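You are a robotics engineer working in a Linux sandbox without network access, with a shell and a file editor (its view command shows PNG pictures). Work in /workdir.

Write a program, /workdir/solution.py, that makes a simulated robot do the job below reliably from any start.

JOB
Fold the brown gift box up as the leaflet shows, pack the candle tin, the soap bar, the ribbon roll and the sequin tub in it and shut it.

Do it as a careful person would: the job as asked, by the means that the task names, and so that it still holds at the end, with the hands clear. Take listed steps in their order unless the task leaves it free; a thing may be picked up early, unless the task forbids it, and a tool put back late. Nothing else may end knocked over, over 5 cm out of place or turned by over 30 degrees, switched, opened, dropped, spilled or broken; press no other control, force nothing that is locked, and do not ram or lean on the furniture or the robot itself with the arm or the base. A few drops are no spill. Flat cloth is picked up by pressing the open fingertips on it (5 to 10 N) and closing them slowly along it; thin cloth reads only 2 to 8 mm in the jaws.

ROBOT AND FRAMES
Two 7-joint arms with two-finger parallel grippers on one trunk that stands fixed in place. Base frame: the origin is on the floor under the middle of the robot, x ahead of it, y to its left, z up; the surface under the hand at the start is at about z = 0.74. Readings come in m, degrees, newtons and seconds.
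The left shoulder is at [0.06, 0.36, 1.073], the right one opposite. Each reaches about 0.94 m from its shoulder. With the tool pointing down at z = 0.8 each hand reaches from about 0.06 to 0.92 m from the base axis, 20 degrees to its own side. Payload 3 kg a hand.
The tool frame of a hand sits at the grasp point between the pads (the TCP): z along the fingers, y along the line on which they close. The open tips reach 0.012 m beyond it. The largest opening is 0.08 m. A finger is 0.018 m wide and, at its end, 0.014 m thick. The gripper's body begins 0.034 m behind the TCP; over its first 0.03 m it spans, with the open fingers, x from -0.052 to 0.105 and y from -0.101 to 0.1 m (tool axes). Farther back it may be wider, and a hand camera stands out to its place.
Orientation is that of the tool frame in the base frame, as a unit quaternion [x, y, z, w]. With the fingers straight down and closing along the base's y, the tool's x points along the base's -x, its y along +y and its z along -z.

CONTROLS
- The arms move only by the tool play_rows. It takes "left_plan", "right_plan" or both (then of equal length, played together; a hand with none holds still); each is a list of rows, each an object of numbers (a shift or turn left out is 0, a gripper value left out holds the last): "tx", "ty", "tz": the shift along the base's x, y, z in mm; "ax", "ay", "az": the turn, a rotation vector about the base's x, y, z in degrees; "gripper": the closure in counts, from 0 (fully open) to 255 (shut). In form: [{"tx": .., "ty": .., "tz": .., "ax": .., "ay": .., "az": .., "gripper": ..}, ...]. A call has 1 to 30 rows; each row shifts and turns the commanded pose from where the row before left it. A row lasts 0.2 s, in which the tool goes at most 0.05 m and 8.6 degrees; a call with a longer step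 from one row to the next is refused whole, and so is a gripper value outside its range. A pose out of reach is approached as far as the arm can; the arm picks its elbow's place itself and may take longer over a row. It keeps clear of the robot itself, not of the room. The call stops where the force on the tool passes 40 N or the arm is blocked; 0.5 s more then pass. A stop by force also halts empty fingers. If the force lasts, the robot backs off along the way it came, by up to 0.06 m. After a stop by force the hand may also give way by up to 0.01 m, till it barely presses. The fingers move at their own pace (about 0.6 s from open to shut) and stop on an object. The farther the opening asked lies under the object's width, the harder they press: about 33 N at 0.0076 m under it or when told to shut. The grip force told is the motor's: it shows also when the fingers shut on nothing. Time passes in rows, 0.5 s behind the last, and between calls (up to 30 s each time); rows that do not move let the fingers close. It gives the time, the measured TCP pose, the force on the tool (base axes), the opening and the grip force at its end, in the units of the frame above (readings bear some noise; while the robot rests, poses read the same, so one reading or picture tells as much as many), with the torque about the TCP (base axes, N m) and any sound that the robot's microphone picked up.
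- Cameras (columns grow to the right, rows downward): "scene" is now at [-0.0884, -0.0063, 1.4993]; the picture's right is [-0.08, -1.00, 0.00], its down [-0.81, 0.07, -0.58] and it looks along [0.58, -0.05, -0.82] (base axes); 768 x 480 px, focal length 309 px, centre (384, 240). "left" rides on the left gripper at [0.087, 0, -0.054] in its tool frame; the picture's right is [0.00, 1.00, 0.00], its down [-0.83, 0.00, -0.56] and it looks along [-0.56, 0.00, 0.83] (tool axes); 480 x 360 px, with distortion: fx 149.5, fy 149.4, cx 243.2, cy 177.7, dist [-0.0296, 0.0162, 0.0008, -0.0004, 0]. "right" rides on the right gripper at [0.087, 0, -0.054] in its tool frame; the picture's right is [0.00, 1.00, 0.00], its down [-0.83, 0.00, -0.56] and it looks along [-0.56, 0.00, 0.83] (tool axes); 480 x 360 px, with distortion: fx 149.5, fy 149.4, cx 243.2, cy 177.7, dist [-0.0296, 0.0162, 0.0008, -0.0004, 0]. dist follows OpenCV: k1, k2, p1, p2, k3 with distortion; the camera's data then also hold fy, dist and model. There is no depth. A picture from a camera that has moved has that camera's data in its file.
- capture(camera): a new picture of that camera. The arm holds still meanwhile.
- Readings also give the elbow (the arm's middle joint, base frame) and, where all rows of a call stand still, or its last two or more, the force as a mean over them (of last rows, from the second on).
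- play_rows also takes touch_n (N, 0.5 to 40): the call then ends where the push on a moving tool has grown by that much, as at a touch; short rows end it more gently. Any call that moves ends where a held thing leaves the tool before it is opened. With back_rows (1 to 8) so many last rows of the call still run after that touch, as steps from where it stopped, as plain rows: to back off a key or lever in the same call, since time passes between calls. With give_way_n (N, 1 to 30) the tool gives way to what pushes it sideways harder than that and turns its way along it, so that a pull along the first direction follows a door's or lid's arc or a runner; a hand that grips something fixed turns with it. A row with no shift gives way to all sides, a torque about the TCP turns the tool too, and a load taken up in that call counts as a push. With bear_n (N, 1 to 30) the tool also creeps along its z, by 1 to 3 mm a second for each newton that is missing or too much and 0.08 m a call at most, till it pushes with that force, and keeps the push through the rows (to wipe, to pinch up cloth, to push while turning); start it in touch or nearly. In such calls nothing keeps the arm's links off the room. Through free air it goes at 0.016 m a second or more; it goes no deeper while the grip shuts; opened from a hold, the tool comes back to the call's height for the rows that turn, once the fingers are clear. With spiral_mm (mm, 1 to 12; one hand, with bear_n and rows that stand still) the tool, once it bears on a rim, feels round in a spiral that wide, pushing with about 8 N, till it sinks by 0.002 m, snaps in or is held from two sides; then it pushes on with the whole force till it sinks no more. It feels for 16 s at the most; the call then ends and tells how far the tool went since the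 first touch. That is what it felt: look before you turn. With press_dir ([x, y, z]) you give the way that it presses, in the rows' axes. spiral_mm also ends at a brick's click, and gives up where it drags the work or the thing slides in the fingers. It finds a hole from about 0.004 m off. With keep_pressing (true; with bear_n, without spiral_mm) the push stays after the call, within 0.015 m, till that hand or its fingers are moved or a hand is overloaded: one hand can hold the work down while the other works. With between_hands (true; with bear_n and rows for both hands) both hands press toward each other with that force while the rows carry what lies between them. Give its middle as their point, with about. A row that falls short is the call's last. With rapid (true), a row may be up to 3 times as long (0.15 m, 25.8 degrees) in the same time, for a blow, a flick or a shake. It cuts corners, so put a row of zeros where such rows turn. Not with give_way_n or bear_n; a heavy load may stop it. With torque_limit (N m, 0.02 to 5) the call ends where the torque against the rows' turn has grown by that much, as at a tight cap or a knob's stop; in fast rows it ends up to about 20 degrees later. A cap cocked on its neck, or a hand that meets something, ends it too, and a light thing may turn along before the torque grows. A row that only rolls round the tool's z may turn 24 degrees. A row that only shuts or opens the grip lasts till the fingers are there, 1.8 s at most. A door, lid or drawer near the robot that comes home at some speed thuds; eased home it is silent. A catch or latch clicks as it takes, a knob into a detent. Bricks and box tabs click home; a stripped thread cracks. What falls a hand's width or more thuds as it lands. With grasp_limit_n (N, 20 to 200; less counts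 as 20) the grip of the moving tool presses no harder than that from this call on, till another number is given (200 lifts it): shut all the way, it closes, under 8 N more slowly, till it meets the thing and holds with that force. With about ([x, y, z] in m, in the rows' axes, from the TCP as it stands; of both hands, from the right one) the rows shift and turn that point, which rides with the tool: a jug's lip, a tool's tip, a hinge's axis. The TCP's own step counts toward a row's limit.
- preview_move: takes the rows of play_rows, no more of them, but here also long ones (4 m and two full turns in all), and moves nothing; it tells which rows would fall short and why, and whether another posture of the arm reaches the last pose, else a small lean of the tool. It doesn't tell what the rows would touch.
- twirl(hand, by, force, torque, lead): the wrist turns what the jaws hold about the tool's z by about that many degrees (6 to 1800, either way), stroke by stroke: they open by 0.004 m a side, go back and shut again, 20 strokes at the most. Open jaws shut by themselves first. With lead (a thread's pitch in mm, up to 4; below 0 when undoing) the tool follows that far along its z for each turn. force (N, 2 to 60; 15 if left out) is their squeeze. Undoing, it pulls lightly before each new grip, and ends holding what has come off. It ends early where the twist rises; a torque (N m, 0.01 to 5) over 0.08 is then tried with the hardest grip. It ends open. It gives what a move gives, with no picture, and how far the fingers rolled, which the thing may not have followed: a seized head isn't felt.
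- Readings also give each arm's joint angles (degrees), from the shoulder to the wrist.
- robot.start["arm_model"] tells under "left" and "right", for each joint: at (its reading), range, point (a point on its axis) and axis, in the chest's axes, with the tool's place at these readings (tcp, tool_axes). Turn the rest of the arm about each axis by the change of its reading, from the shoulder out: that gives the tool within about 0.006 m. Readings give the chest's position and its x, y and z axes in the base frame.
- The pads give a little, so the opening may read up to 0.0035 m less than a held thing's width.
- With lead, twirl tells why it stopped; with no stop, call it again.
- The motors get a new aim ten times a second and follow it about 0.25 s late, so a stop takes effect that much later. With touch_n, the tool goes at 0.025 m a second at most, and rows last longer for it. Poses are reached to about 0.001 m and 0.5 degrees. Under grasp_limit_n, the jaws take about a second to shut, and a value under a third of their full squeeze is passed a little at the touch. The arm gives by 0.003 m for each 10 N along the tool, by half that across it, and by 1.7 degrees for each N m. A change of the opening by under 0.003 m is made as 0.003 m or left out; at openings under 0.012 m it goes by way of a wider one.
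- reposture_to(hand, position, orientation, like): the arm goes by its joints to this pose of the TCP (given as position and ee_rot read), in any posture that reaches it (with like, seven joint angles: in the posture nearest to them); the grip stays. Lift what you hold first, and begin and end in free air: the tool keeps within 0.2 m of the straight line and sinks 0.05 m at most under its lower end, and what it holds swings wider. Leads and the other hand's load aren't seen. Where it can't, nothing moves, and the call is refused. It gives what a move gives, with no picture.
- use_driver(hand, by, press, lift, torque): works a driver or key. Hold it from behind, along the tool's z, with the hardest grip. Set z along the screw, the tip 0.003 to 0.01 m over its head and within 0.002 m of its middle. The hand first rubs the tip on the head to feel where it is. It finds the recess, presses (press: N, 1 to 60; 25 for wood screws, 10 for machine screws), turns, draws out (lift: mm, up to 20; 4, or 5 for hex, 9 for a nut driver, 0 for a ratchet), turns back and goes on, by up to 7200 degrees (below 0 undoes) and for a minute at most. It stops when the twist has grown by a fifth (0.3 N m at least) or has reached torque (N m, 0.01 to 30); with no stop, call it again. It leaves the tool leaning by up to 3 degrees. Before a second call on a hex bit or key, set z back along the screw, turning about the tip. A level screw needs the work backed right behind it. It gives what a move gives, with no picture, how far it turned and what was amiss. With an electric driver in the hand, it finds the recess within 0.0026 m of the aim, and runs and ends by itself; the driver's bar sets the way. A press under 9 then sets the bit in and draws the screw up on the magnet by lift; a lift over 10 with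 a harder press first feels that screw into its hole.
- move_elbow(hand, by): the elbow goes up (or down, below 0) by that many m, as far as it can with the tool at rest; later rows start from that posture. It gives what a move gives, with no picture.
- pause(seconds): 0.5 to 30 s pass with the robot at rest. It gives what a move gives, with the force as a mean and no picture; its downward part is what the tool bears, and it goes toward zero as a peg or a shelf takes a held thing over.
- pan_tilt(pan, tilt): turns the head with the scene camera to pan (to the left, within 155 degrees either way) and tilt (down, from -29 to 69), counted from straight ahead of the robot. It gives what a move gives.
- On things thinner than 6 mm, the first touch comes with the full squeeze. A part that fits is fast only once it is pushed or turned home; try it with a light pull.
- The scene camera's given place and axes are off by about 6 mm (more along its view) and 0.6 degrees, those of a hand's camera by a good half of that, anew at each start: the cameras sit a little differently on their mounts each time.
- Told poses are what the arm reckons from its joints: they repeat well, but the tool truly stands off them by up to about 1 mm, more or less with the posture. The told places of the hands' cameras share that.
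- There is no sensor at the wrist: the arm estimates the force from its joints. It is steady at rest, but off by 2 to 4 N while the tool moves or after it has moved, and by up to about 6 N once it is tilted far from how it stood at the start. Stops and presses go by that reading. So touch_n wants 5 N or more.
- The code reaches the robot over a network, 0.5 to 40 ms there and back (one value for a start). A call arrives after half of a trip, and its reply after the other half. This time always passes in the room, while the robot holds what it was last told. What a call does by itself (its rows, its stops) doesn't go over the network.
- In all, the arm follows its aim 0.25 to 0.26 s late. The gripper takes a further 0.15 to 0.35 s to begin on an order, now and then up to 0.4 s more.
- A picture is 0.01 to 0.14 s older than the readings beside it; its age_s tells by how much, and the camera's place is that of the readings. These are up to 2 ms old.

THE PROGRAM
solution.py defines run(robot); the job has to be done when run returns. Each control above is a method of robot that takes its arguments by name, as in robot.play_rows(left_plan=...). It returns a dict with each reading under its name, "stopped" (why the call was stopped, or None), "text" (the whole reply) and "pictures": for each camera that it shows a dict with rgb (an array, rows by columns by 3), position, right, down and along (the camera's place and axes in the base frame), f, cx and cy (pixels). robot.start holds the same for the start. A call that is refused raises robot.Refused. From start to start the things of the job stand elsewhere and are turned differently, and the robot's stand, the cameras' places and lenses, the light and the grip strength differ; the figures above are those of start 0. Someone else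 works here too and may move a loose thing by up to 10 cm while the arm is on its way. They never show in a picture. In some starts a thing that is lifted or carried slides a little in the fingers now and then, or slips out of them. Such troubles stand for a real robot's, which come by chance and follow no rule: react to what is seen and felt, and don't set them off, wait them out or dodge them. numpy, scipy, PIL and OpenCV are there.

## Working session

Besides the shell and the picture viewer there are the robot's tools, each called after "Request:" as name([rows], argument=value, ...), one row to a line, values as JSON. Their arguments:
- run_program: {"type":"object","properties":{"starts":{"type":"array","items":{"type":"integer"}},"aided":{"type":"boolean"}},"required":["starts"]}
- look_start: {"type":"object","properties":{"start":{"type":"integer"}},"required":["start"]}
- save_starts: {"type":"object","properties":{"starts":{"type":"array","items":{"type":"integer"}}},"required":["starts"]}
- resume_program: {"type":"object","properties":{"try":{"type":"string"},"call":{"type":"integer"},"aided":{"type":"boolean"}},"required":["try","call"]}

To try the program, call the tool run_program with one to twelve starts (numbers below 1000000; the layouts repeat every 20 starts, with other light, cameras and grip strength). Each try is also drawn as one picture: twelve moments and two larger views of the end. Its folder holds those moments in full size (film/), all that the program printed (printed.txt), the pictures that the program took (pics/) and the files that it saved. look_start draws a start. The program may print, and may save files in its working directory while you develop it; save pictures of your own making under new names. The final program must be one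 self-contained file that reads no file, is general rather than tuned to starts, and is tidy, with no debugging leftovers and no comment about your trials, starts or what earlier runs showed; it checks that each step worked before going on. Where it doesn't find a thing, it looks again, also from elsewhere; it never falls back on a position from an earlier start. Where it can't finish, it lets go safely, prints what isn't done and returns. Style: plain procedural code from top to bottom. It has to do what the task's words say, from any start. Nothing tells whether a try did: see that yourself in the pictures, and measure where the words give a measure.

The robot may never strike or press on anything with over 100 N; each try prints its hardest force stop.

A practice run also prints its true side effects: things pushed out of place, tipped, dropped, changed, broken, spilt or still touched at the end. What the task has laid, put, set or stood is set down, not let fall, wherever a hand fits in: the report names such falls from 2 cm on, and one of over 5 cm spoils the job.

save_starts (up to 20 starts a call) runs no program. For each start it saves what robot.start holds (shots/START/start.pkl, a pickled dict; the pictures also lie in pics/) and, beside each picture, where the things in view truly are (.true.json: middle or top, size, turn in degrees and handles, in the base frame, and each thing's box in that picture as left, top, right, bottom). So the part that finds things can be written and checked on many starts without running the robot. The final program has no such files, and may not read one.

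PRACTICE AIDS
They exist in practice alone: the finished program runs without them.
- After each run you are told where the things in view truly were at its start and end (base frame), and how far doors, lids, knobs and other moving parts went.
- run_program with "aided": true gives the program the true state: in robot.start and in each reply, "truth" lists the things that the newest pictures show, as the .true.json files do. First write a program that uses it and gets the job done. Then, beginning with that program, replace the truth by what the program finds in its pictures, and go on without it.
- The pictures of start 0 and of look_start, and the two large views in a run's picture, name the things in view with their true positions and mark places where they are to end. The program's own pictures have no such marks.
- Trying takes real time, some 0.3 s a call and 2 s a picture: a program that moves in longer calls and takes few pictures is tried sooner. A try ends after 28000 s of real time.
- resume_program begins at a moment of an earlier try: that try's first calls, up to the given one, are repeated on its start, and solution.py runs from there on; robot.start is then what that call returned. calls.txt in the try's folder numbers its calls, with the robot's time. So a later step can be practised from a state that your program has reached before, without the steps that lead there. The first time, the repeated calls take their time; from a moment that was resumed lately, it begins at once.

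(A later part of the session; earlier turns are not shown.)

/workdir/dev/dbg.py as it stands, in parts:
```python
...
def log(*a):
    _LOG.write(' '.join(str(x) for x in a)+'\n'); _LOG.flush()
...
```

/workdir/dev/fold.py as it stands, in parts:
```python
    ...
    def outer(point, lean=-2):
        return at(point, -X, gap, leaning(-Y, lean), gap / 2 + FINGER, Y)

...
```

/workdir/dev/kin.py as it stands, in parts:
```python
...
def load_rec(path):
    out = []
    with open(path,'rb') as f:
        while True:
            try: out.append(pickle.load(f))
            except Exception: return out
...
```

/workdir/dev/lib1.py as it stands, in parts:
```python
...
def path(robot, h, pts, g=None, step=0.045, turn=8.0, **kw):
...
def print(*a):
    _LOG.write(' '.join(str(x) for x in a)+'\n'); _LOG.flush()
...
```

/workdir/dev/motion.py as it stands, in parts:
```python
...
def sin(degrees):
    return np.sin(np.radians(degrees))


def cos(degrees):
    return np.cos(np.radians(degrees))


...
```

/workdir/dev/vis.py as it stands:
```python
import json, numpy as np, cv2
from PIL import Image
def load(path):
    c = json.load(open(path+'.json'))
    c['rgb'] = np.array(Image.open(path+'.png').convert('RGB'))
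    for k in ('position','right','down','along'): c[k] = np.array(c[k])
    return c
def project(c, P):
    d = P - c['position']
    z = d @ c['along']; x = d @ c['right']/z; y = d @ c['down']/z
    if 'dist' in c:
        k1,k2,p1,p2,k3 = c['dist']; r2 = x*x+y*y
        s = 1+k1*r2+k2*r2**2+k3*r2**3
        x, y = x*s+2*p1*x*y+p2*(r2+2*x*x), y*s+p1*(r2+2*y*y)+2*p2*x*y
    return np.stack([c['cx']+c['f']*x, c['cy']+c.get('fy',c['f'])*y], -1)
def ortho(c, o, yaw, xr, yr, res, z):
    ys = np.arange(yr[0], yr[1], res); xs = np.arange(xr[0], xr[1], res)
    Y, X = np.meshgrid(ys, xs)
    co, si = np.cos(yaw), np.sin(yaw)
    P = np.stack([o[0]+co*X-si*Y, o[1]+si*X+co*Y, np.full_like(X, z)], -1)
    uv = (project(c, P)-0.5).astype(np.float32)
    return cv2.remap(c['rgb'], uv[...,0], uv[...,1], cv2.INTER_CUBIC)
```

View /workdir/pics/all.png

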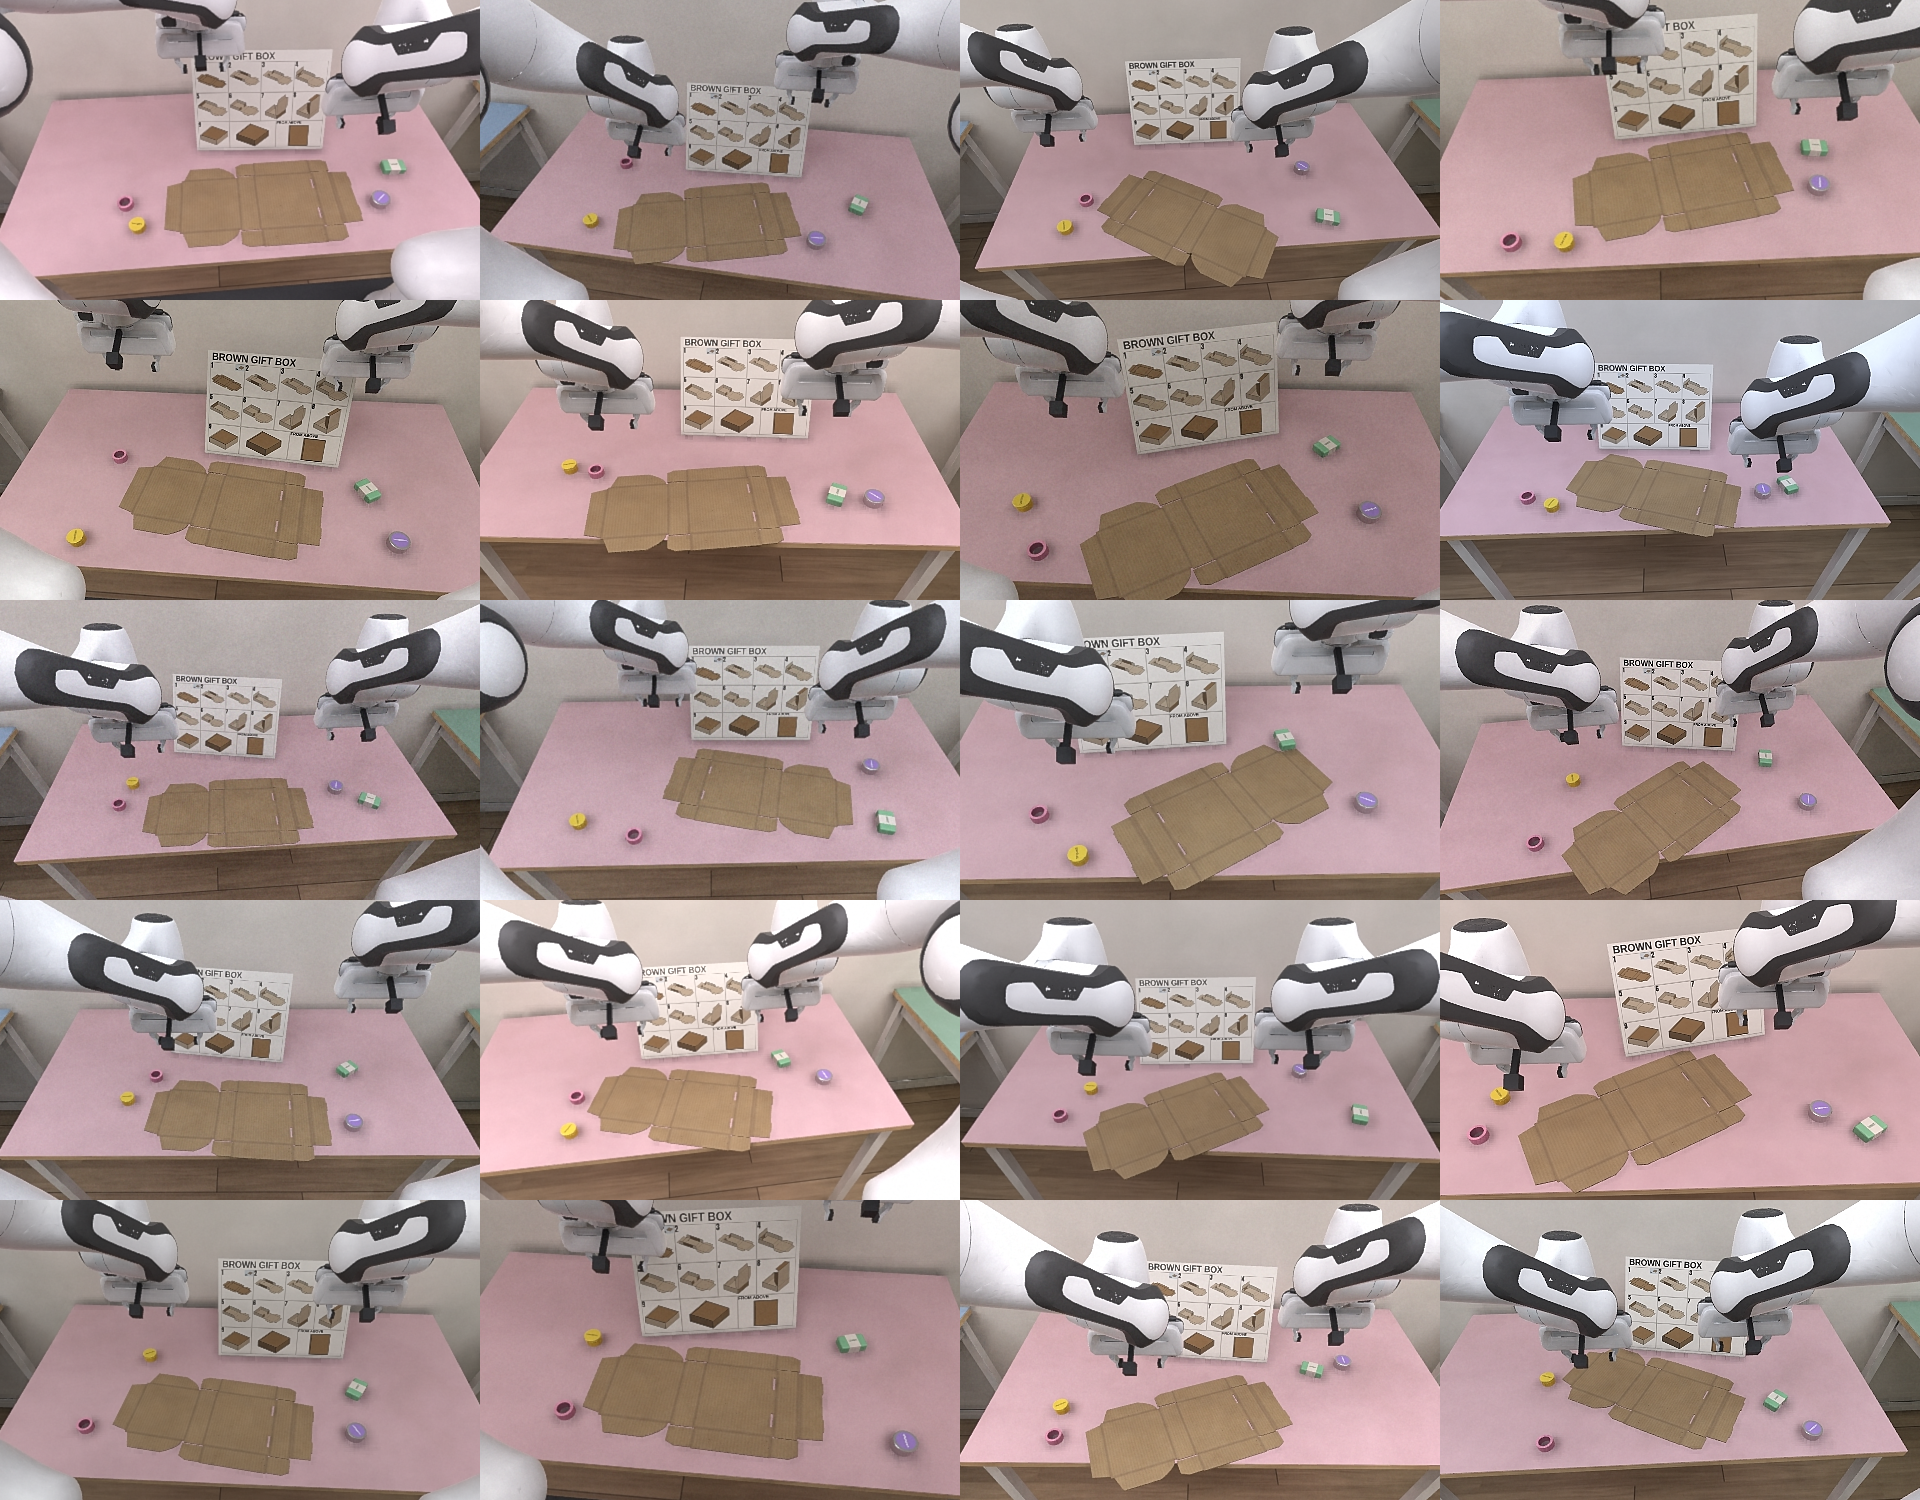

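```bash
cd /workdir; python3 - <<'E'
import pickle, numpy as np, sys, cv2
sys.path.insert(0,'dev')
from vis import *
L = pickle.load(open('dev/layouts.pkl','rb'))
for n in range(20):
    T=L[n]['things']; e=L[n]['edge'][0]
    if n in (4,6): e=245
    c = load(f'shots/{n}/pics/000_scene')
    im = ortho(c,(0,0),0,(0.1,1.4),(-1.1,1.1),0.004,0.74).astype(float)
    pink = (im[...,2]>im[...,1]*1.01)&(im[...,0]>im[...,1]*1.15)&(im[...,0]>100)
    pink = cv2.morphologyEx(pink.astype(np.uint8),cv2.MORPH_OPEN,np.ones((7,7)))
    ys=np.nonzero(pink.sum(0)>20)[0]*4-1100; xs=np.nonzero(pink.sum(1)>30)[0]*4+100
    lf=T['gift box leaflet']; lc=np.array(lf['centre'][:2])*1000; a=np.radians(lf['yaw']+90); nn=np.array([np.cos(a),np.sin(a)]); tt=np.array([-nn[1],nn[0]])
    c1,c2=lc-96*nn+210*tt, lc-96*nn-210*tt
    b=T['brown gift box']
    s=' '.join(f"{k[:3]}({T[k]['centre'][0]*1000:.0f},{T[k]['centre'][1]*1000:.0f})" for k in ('candle tin','soap bar','ribbon roll','sequin tub') if k in T)
    print(n,'edge',xs[0],xs[-1],'y',ys[0],ys[-1],'box',np.round(np.array(b['centre'][:2])*1000),b['yaw'],'leaf',(c1-[xs[0],0]).round(),(c2-[xs[0],0]).round(),s)
print(lf)
E
```

```text
0 edge 256 984 y -776 636 box [ 424. -176.] 0.0 leaf [390.  93.] [ 361. -326.] can(391,-443) soa(513,-528) rib(441,303) seq(361,258)
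1 edge 336 1068 y -596 808 box [529.  70.] 15.0 leaf [391. 266.] [ 413. -154.] can(473,-189) soa(637,-334) rib(723,492) seq(443,503)Traceback (most recent call last):
  File "<stdin>", line 13, in <module>
KeyError: 'gift box leaflet'
```

```bash
cd /workdir; python3 - <<'E'
import pickle, numpy as np, sys, cv2
sys.path.insert(0,'dev')
from vis import *
L = pickle.load(open('dev/layouts.pkl','rb'))
for n in range(20):
    T=L[n]['things']; e=L[n]['edge'][0]
    c = load(f'shots/{n}/pics/000_scene')
    im = ortho(c,(0,0),0,(0.1,1.4),(-1.1,1.1),0.004,0.74).astype(float)
    pink = (im[...,2]>im[...,1]*0.97)&(im[...,0]>im[...,1]*1.17)&(im[...,0]>100)
    pink = cv2.morphologyEx(pink.astype(np.uint8),cv2.MORPH_OPEN,np.ones((7,7)))
    ys=np.nonzero(pink.sum(0)>20)[0]*4-1100; xs=np.nonzero(pink.sum(1)>30)[0]*4+100
    lf=T.get('gift box leaflet'); c1=c2=np.zeros(2)
    if lf:
        lc=np.array(lf['centre'][:2])*1000; a=np.radians(lf['yaw']+90); nn=np.array([np.cos(a),np.sin(a)]); tt=np.array([-nn[1],nn[0]])
        c1,c2=lc-96*nn+210*tt, lc-96*nn-210*tt
    b=T['brown gift box']
    s=' '.join(f"{k[:3]}({T[k]['centre'][0]*1000:.0f},{T[k]['centre'][1]*1000:.0f})" for k in ('candle tin','soap bar','ribbon roll','sequin tub') if k in T)
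    if len(xs): print(n,'edge',xs[0],xs[-1],'y',ys[0],ys[-1],'box',np.round(np.array(b['centre'][:2])*1000),b['yaw'],'leaf',(c1-[xs[0],0]).round(),(c2-[xs[0],0]).round(),s)
print(L[0]['things']['gift box leaflet'])
E
```

```text
0 edge 256 988 y -776 636 box [ 424. -176.] 0.0 leaf [390.  93.] [ 361. -326.] can(391,-443) soa(513,-528) rib(441,303) seq(361,258)
1 edge 336 1064 y -596 804 box [529.  70.] 15.0 leaf [391. 266.] [ 413. -154.] can(473,-189) soa(637,-334) rib(723,492) seq(443,503)
2 edge 344 1072 y -804 596 box [493.  62.] 149.0 leaf [-344.    0.] [-344.    0.] can(646,-440) soa(425,-457) rib(559,320) seq(451,365)
3 edge 300 1016 y -772 632 box [ 538. -103.] 10.0 leaf [391. 160.] [ 428. -259.] can(487,-379) soa(622,-403) rib(357,384) seq(349,255)
4 edge 240 960 y -644 744 box [457.  24.] -7.0 leaf [414. 179.] [ 377. -240.] can(360,-366) soa(527,-313) rib(610,442) seq(311,468)
5 edge 492 1228 y -656 744 box [616.   9.] 7.0 leaf [-492.    0.] [-492.    0.] can(636,-414) soa(650,-314) rib(729,383) seq(744,465)
6 edge 244 952 y -644 744 box [439. -48.] 28.0 leaf [390. 215.] [ 492. -193.] can(451,-389) soa(680,-324) rib(312,397) seq(445,475)
8 edge 392 1096 y -736 640 box [542. -87.] -1.0 leaf [-392.    0.] [-392.    0.] can(615,-406) soa(544,-508) rib(587,372) seq(688,340)
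9 edge 292 1008 y -788 608 box [554. -64.] 167.0 leaf [-292.    0.] [-292.    0.] can(618,-514) soa(401,-490) rib(372,218) seq(422,382)
10 edge 340 1064 y -700 696 box [498. -10.] -150.0 leaf [-340.    0.] [-340.    0.] can(531,-422) soa(773,-256) rib(511,392) seq(388,271)
11 edge 360 1104 y -804 620 box [ 521. -112.] 32.0 leaf [-360.    0.] [-360.    0.] can(460,-518) soa(676,-455) rib(440,310) seq(671,215)
12 edge 336 1052 y -684 704 box [476. -74.] -4.0 leaf [-336.    0.] [-336.    0.] can(444,-346) soa(678,-381) rib(645,291) seq(540,365)
13 edge 388 1104 y -652 748 box [539. -40.] -16.0 leaf [-388.    0.] [-388.    0.] can(602,-440) soa(711,-321) rib(621,365) seq(488,364)
14 edge 476 1028 y -644 732 box [644.  40.] 28.0 leaf [-476.    0.] [-476.    0.] can(842,-303) soa(640,-457) rib(597,483) seq(722,418)
15 edge 336 1056 y -712 688 box [592.  23.] 28.0 leaf [-336.    0.] [-336.    0.] can(535,-355) soa(479,-461) rib(491,470) seq(610,449)
16 edge 244 952 y -688 692 box [430.  18.] -8.0 leaf [453. 107.] [ 453. -313.] can(398,-300) soa(557,-331) rib(389,457) seq(675,334)
17 edge 248 984 y -608 804 box [442.  16.] -3.0 leaf [368. 285.] [ 441. -128.] can(344,-355) soa(635,-272) rib(364,415) seq(593,411)
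18 edge 380 1052 y -756 640 box [538. -35.] 20.0 leaf [-380.    0.] [-380.    0.] can(772,-462) soa(738,-354) rib(465,410) seq(570,419)
19 edge 384 1088 y -632 764 box [618. -26.] -28.0 leaf [-384.    0.] [-384.    0.] can(463,-405) soa(581,-332) rib(462,328) seq(709,371)
{'name': 'gift box leaflet', 'centre': [0.727, -0.123, 0.873], 'size': [0.42, 0.193, 0.265], 'yaw': -94.0, 'tilt': 0, 'foot_top_z': [0.74, 1.005], 'box': [335, 89, 477, 191]}
```

```bash
cd /workdir; grep -l "reposture\|move_elbow" runs/*/solution.py; python3 - <<'E'
import sys; sys.path.insert(0,'dev')
import numpy as np
from kin import load_rec
np.set_printoptions(suppress=True, precision=0, linewidth=200)
for run,k in (('022',6),('028',8),('040',6)):
    for r in load_rec(f'runs/{run}_start8/rec.pkl')[::k]:
        print(r['time'], np.array(r['left_position'])*1000, np.array(r['left_joint angles']), np.array(r['right_position'])*1000, np.array(r['right_joint angles']))
E
```

```text
1.8 [546. 163. 902.] [ 15.  11.   7. 133.  -2.  36.  22.] [ 540. -186.  902.] [ 11.   9.   9. 135.  -2.  36.  23.]
10.8 [553. 176. 799.] [ 15.  25.   5. 131.  -5.  24.  23.] [552. -96. 800.] [ 20.  29.   8. 124.  -8.  27.  34.]
25.0 [483.  -6. 754.] [ 34.  35.   6. 123.  -9.  22.  47.] [ 665. -149.  771.] [  2.  44.  18. 105. -24.  34. -55.]
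42.8 [483.  -6. 754.] [ 34.  35.   6. 123.  -9.  22.  47.] [ 509. -246.  842.] [-16.  13.  28. 144. -15.  25. -65.]
61.5 [533.  -7. 754.] [ 32.  39.   6. 114.  -8.  27.  43.] [ 429. -146.  778.] [ 16.  23.   1. 150. -54.  -8. -19.]
73.2 [506.  25. 754.] [ 30.  35.   6. 123.  -8.  23.  42.] [ 563. -176.  776.] [-18.  37.  35. 126. -43.  30. -40.]
92.5 [507.  24. 754.] [ 31.  35.   5. 123.  -8.  23.  42.] [ 447. -180.  830.] [-33.  17.  51. 150. -37.  22. -38.]
192.6 [511.  76. 882.] [ 12.  16.  20. 131.  -8.  35. -53.] [ 528. -162.  822.] [ -3.  22.  24. 135. -20.  26.  38.]
214.0 [452.  25. 787.] [ 16.  28.  22. 132. -25.  23. -33.] [ 504. -158.  809.] [-26.  28.  43. 139. -34.  20. -44.]
231.9 [671. 205. 760.] [ -1.  43.  15. 107. -20.  30. -64.] [508.  67. 756.] [ 24.  44.  20. 108. -27.  34.  63.]
240.9 [661. 205. 768.] [ -1.  41.  15. 110. -20.  30. -63.] [508.  67. 756.] [ 24.  44.  20. 108. -27.  34.  63.]
259.6 [354. 212. 772.] [  6.  14.  12. 164. -30.   4. -43.] [508.  67. 756.] [ 24.  44.  20. 108. -27.  34.  63.]
276.3 [472. 212. 775.] [ -6.  24.  16. 151. -31.  -5. -53.] [508.  67. 756.] [ 24.  44.  20. 108. -27.  34.  63.]
287.1 [569. 267. 766.] [-33.  39.  39. 128. -53.  31. -44.] [508.  67. 756.] [ 24.  44.  20. 108. -27.  34.  63.]
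300.8 [568. 242. 805.] [-40.  36.  47. 130. -44.  31. -50.] [508.  67. 756.] [ 24.  44.  20. 108. -27.  34.  63.]
289.7 [584. 306. 757.] [-21.  35.  23. 127. -38.  24.  32.] [509.  65. 756.] [ 24.  44.  19. 108. -27.  34.  63.]
297.7 [583. 301. 752.] [-21.  36.  23. 127. -39.  24.  33.] [509.  65. 756.] [ 24.  44.  19. 108. -27.  34.  63.]
315.1 [519. 294. 872.] [-65.  22.  69. 142. -37.  35. -58.] [509.  65. 756.] [ 24.  44.  19. 108. -27.  34.  63.]
331.0 [421. 169. 850.] [-46.  12.  69. 153. -30.  26. -42.] [ 499. -173.  809.] [-51.  45.  57. 139.  61.  28.  30.]
345.1 [512. 163. 911.] [-118.  -17.  126.  138.   82.   69.   37.] [ 499. -174.  809.] [-51.  45.  57. 139.  62.  28.  30.]
363.9 [509.  95. 943.] [-104.  -10.  124.  136.   75.   51.   52.] [ 499. -173.  809.] [-51.  45.  57. 139.  62.  28.  30.]
377.6 [505.  -4. 808.] [-108.  -36.  141.  124.   99.   50.  -44.] [ 497. -213.  829.] [-56.  38.  57. 142.  59.  34.  32.]
383.6 [505. -11. 806.] [-102.  -38.  139.  122.   88.   42.  -31.] [ 500. -170.  814.] [-51.  44.  58. 139.  62.  27.  31.]
388.8 [504. -20. 797.] [-94. -44. 133. 118.  70.  41. -10.] [ 498. -193.  815.] [-53.  42.  57. 140.  60.  30.  31.]
406.6 [505.   2. 909.] [-92. -24. 127. 127.  65.  42. -14.] [ 498. -193.  815.] [-53.  42.  57. 140.  60.  30.  31.]
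```

```bash
cd /workdir; cat > /tmp/col.py <<'E'
import sys, json, pickle; sys.path.insert(0,'/workdir/dev')
import numpy as np, cv2
from vis import *
np.set_printoptions(suppress=True, precision=2, linewidth=220)
L = pickle.load(open('dev/layouts.pkl','rb'))
tiles=[]
for n in range(20):
    T=L[n]['things']; b=np.array(T['brown gift box']['centre'])
    row=[]
    for cam in ('scene','left','right'):
        c=load(f'shots/{n}/pics/000_{cam}'); im=cv2.GaussianBlur(c['rgb'].astype(np.float32),(0,0),.7); H,W=im.shape[:2]
        vis={t['name'] for t in json.load(open(f'shots/{n}/pics/000_{cam}.true.json'))['things']}
        def col(P):
            uv=project(c,np.atleast_2d(P)).astype(int); ok=(uv[:,0]>=0)&(uv[:,0]<W)&(uv[:,1]>=0)&(uv[:,1]<H)
            return np.median(im[uv[ok,1],uv[ok,0]],0) if ok.any() else np.full(3,np.nan)
        f=lambda v: np.array([np.log(v[0]/v[1]),np.log(v[2]/v[1]),np.log(v[1]/128)])
        g=np.random.rand(300,3)-.5
        tab=f(col(np.array([L[n]['edge'][0]/1000+.25,0,.74])+g*[.3,1.1,0])); card=f(col(b+g*[.15,.15,0]))
        s=f'{n} {cam[0]} tab {tab} card {card-tab}'
        for k in ('candle tin','soap bar','ribbon roll','sequin tub'):
            if k in vis and k in T:
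                t=T[k]; p=np.array([*t['centre'][:2],t['foot_top_z'][1]]); a=np.radians(t['yaw']); an=np.arange(0,6.3,.3)
                P={'candle tin':p+g*[.03,.03,0],'sequin tub':p+g*[.025,.025,0],'soap bar':p+np.outer([.025,-.025],[np.cos(a),np.sin(a),0]),'ribbon roll':p+.019*np.c_[np.cos(an),np.sin(an),0*an]}[k]
                if cam!='scene' or n<6: s+=f' {k[:3]} {f(col(P))-tab}'
                if cam!='scene':
                    u,v=project(c,p).astype(int); tiles.append(cv2.resize(cv2.getRectSubPix(c['rgb'],(48,48),(int(u),int(v))),None,fx=3,fy=3,interpolation=cv2.INTER_CUBIC))
        print(s)
tiles=tiles[:60]; tiles+= [tiles[0]*0]*(-len(tiles)%12)
Image.fromarray(np.vstack([np.hstack(tiles[i:i+12]) for i in range(0,len(tiles),12)])).save('pics/a.png')
E
python3 /tmp/col.py
```

```text
0 s tab [0.22 0.05 0.2 ] card [-0.01 -0.29 -0.18] can [-0.07  0.1  -0.11] soa [-0.19 -0.11  0.05] rib [ 0.08  0.05 -0.02] seq [-0.01 -0.3   0.05]
0 l tab [0.18 0.08 0.12] card [-0.  -0.3 -0.2] can [nan nan nan] soa [nan nan nan] rib [ 0.22  0.12 -0.19] seq [nan nan nan]
0 r tab [0.16 0.04 0.18] card [ 0.04 -0.28 -0.11] can [ 0.04  0.39 -0.07] soa [-0.46 -0.24  0.23] rib [nan nan nan] seq [nan nan nan]
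1 s tab [0.19 0.05 0.05] card [-0.   -0.3  -0.22] can [-0.04  0.35 -0.14] soa [-0.47 -0.23  0.14] rib [ 0.16  0.05 -0.42] seq [-0.06 -0.92  0.25]
1 l tab [ 0.16 -0.02  0.03] card [ 0.03 -0.22 -0.14] can [nan nan nan] soa [nan nan nan] rib [ 0.13  0.14 -0.04] seq [-0.04 -0.71  0.37]
1 r tab [0.19 0.06 0.15] card [-0.   -0.3  -0.23] can [nan nan nan] soa [-0.5  -0.25  0.18] rib [ 0.28  0.15 -0.51] seq [nan nan nan]
2 s tab [0.2  0.04 0.1 ] card [-0.02 -0.3  -0.19] can [-0.04  0.3  -0.17] soa [-0.53 -0.26  0.16] rib [ 0.32  0.17 -0.48] seq [-0.07 -0.92  0.23]
2 l tab [0.16 0.09 0.2 ] card [-0.01 -0.29 -0.21] can [nan nan nan] soa [nan nan nan] rib [ 0.15  0.09 -0.18] seq [-0.07 -0.75  0.23]
2 r tab [0.18 0.06 0.19] card [-0.02 -0.3  -0.19] can [-0.04  0.33 -0.15] soa [-0.51 -0.24  0.22] rib [nan nan nan] seq [nan nan nan]
3 s tab [0.2  0.02 0.04] card [-0.   -0.3  -0.08] can [-0.07  0.27  0.03] soa [-0.26 -0.17  0.15] rib [0.06 0.07 0.09] seq [-0.05 -0.92  0.37]
3 l tab [ 0.28 -0.27 -0.1 ] card [ 0.01 -0.02 -0.05] can [nan nan nan] soa [-0.43  0.05  0.28] rib [nan nan nan] seq [nan nan nan]
3 r tab [ 0.2  -0.27 -0.13] card [ 0.01 -0.02 -0.03] can [0.01 0.67 0.04] soa [-0.5   0.01  0.34] rib [nan nan nan] seq [nan nan nan]
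4 s tab [0.2  0.01 0.17] card [-0.   -0.31 -0.26] can [ 0.01  0.39 -0.24] soa [-0.53 -0.27  0.09] rib [ 0.09  0.06 -0.1 ] seq [-0.06 -0.94  0.23]
4 l tab [ 0.24 -0.33 -0.19] card [-0.   -0.   -0.02] can [nan nan nan] soa [nan nan nan] rib [ 0.2   0.41 -0.09] seq [nan nan nan]
4 r tab [0.21 0.   0.12] card [ 0.01 -0.31 -0.21] can [nan nan nan] soa [-0.49 -0.25  0.17] rib [nan nan nan] seq [nan nan nan]
5 s tab [0.23 0.02 0.24] card [-0.02 -0.3  -0.21] can [-0.03  0.35 -0.15] soa [-0.48 -0.24  0.15] rib [ 0.18  0.14 -0.31] seq [-0.06 -0.82  0.15]
5 l tab [0.23 0.02 0.23] card [-0.02 -0.3  -0.23] can [nan nan nan] soa [nan nan nan] rib [ 0.17  0.07 -0.4 ] seq [-0.06 -0.92  0.15]
5 r tab [0.22 0.02 0.1 ] card [-0.02 -0.31 -0.23] can [-0.03  0.35 -0.16] soa [-0.51 -0.25  0.14] rib [ 0.05 -0.04 -0.28] seq [-0.07 -0.83  0.22]
6 s tab [0.22 0.02 0.  ] card [-0.01 -0.32 -0.24]
6 l tab [0.21 0.   0.31] card [-0.01 -0.3  -0.26] can [nan nan nan] soa [nan nan nan] rib [nan nan nan] seq [-0.07 -0.86  0.22]
6 r tab [ 0.21 -0.32 -0.18] card [ 0.01  0.   -0.04] can [nan nan nan] soa [-0.49  0.05  0.36] rib [nan nan nan] seq [nan nan nan]
7 s tab [0.12 0.09 0.16] card [ 0.02 -0.29 -0.2 ]
7 l tab [0.22 0.02 0.13] card [-0.02 -0.31 -0.25] can [-0.02  0.36 -0.21] soa [-0.5  -0.25  0.14] rib [ 0.13  0.09 -0.12] seq [-0.07 -0.92  0.18]
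7 r tab [0.15 0.06 0.29] card [ 0.01 -0.3  -0.22] can [ 0.01  0.36 -0.18] soa [-0.47 -0.25  0.17] rib [nan nan nan] seq [nan nan nan]
8 s tab [0.2  0.06 0.14] card [-0.01 -0.3  -0.22]
8 l tab [0.19 0.08 0.17] card [-0.01 -0.3  -0.19] can [-0.02  0.35 -0.17] soa [nan nan nan] rib [ 0.24  0.1  -0.5 ] seq [-0.06 -0.9   0.13]
8 r tab [0.22 0.06 0.05] card [-0.01 -0.31 -0.16] can [-0.01  0.36 -0.21] soa [-0.48 -0.24  0.15] rib [nan nan nan] seq [nan nan nan]
9 s tab [0.18 0.03 0.16] card [-0.01 -0.28 -0.19]
9 l tab [0.22 0.04 0.1 ] card [-0.01 -0.3  -0.26] can [nan nan nan] soa [nan nan nan] rib [nan nan nan] seq [nan nan nan]
9 r tab [ 0.18 -0.25 -0.04] card [ 0.01 -0.01 -0.03] can [0.01 0.65 0.01] soa [-0.47  0.05  0.43] rib [nan nan nan] seq [nan nan nan]
10 s tab [0.19 0.05 0.19] card [-0.02 -0.3  -0.2 ]
10 l tab [0.22 0.09 0.1 ] card [-0.02 -0.29 -0.16] can [nan nan nan] soa [-0.42 -0.21  0.13] rib [ 0.13  0.1  -0.14] seq [-0.08 -0.81  0.29]
10 r tab [0.22 0.02 0.09] card [-0.01 -0.3  -0.08] can [-0.03  0.35 -0.05] soa [-0.47 -0.24  0.19] rib [nan nan nan] seq [nan nan nan]
11 s tab [0.21 0.05 0.15] card [-0.01 -0.3  -0.21]
11 l tab [0.18 0.07 0.15] card [-0.01 -0.3  -0.21] can [nan nan nan] soa [-0.45 -0.22  0.12] rib [ 0.17  0.12 -0.03] seq [-0.06 -0.94  0.17]
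11 r tab [0.16 0.06 0.18] card [-0.01 -0.28 -0.15] can [-0.03  0.36 -0.06] soa [-0.38 -0.19  0.09] rib [nan nan nan] seq [-0.05 -0.68  0.16]
12 s tab [0.19 0.05 0.16] card [-0.02 -0.29 -0.18]
12 l tab [0.25 0.02 0.2 ] card [-0.01 -0.29 -0.17] can [nan nan nan] soa [-0.43 -0.22  0.13] rib [ 0.15  0.08 -0.29] seq [-0.06 -0.91  0.21]
12 r tab [0.18 0.06 0.15] card [-0.   -0.29 -0.19] can [-0.03  0.35 -0.06] soa [-0.47 -0.24  0.12] rib [ 0.22  0.11 -0.39] seq [nan nan nan]
13 s tab [0.2  0.02 0.31] card [ 0.01 -0.28 -0.16]
13 l tab [0.18 0.04 0.05] card [-0.   -0.29 -0.18] can [nan nan nan] soa [-0.39 -0.2   0.09] rib [ 0.19  0.12 -0.15] seq [-0.06 -0.82  0.28]
13 r tab [0.14 0.04 0.1 ] card [ 0.04 -0.29 -0.15] can [ 0.04  0.39 -0.13] soa [-0.47 -0.26  0.13] rib [nan nan nan] seq [nan nan nan]
14 s tab [0.2  0.05 0.18] card [-0.   -0.3  -0.27]
14 l tab [0.19 0.05 0.28] card [-0.01 -0.29 -0.27] can [-0.04  0.28 -0.13] soa [-0.43 -0.21  0.14] rib [ 0.18  0.1  -0.34] seq [-0.05 -0.9   0.15]
14 r tab [0.21 0.03 0.04] card [-0.   -0.3  -0.28] can [-0.03  0.32 -0.18] soa [-0.51 -0.25  0.13] rib [nan nan nan] seq [-0.05 -0.8   0.17]
15 s tab [0.23 0.03 0.22] card [-0.   -0.3  -0.26]
15 l tab [ 0.19 -0.25 -0.04] card [ 0.01 -0.02 -0.05] can [nan nan nan] soa [nan nan nan] rib [ 0.24  0.42 -0.13] seq [-0.04 -0.65  0.36]
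15 r tab [0.22 0.03 0.15] card [ 0.   -0.31 -0.25] can [-0.    0.38 -0.15] soa [-0.49 -0.24  0.23] rib [nan nan nan] seq [nan nan nan]
16 s tab [0.2  0.03 0.09] card [-0.01 -0.3  -0.23]
16 l tab [ 0.18 -0.24 -0.04] card [-0.   -0.01 -0.02] can [nan nan nan] soa [nan nan nan] rib [nan nan nan] seq [-0.05 -0.63  0.29]
16 r tab [0.19 0.05 0.11] card [-0.01 -0.3  -0.18] can [-0.03  0.35 -0.05] soa [-0.52 -0.25  0.16] rib [nan nan nan] seq [-0.04 -0.91  0.01]
17 s tab [0.21 0.03 0.07] card [-0.01 -0.3  -0.19]
17 l tab [ 0.19 -0.27  0.07] card [ 0.   -0.01 -0.03] can [nan nan nan] soa [nan nan nan] rib [nan nan nan] seq [-0.05 -0.64  0.32]
17 r tab [0.22 0.02 0.11] card [ 0.01 -0.3  -0.24] can [nan nan nan] soa [-0.49 -0.25  0.14] rib [nan nan nan] seq [nan nan nan]
18 s tab [0.21 0.03 0.28] card [-0.01 -0.3  -0.22]
18 l tab [0.17 0.06 0.24] card [-0.02 -0.3  -0.23] can [-0.04  0.16 -0.04] soa [-0.33 -0.17 -0.03] rib [ 0.16  0.11 -0.13] seq [-0.07 -0.93  0.15]
18 r tab [ 0.4  -0.07  0.13] card [-0.01 -0.32 -0.21] can [-0.02  0.34 -0.21] soa [-0.51 -0.26  0.1 ] rib [nan nan nan] seq [nan nan nan]
19 s tab [0.18 0.04 0.18] card [-0.   -0.3  -0.26]
19 l tab [ 0.17 -0.03  0.08] card [-0.   -0.21 -0.21] can [nan nan nan] soa [nan nan nan] rib [0.08 0.18 0.05] seq [-0.06 -0.8   0.24]
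19 r tab [ 0.18 -0.02  0.18] card [ 0.01 -0.27 -0.25] can [-0.01  0.39 -0.1 ] soa [-0.49 -0.22  0.16] rib [nan nan nan] seq [-0.03 -0.36  0.16]
```

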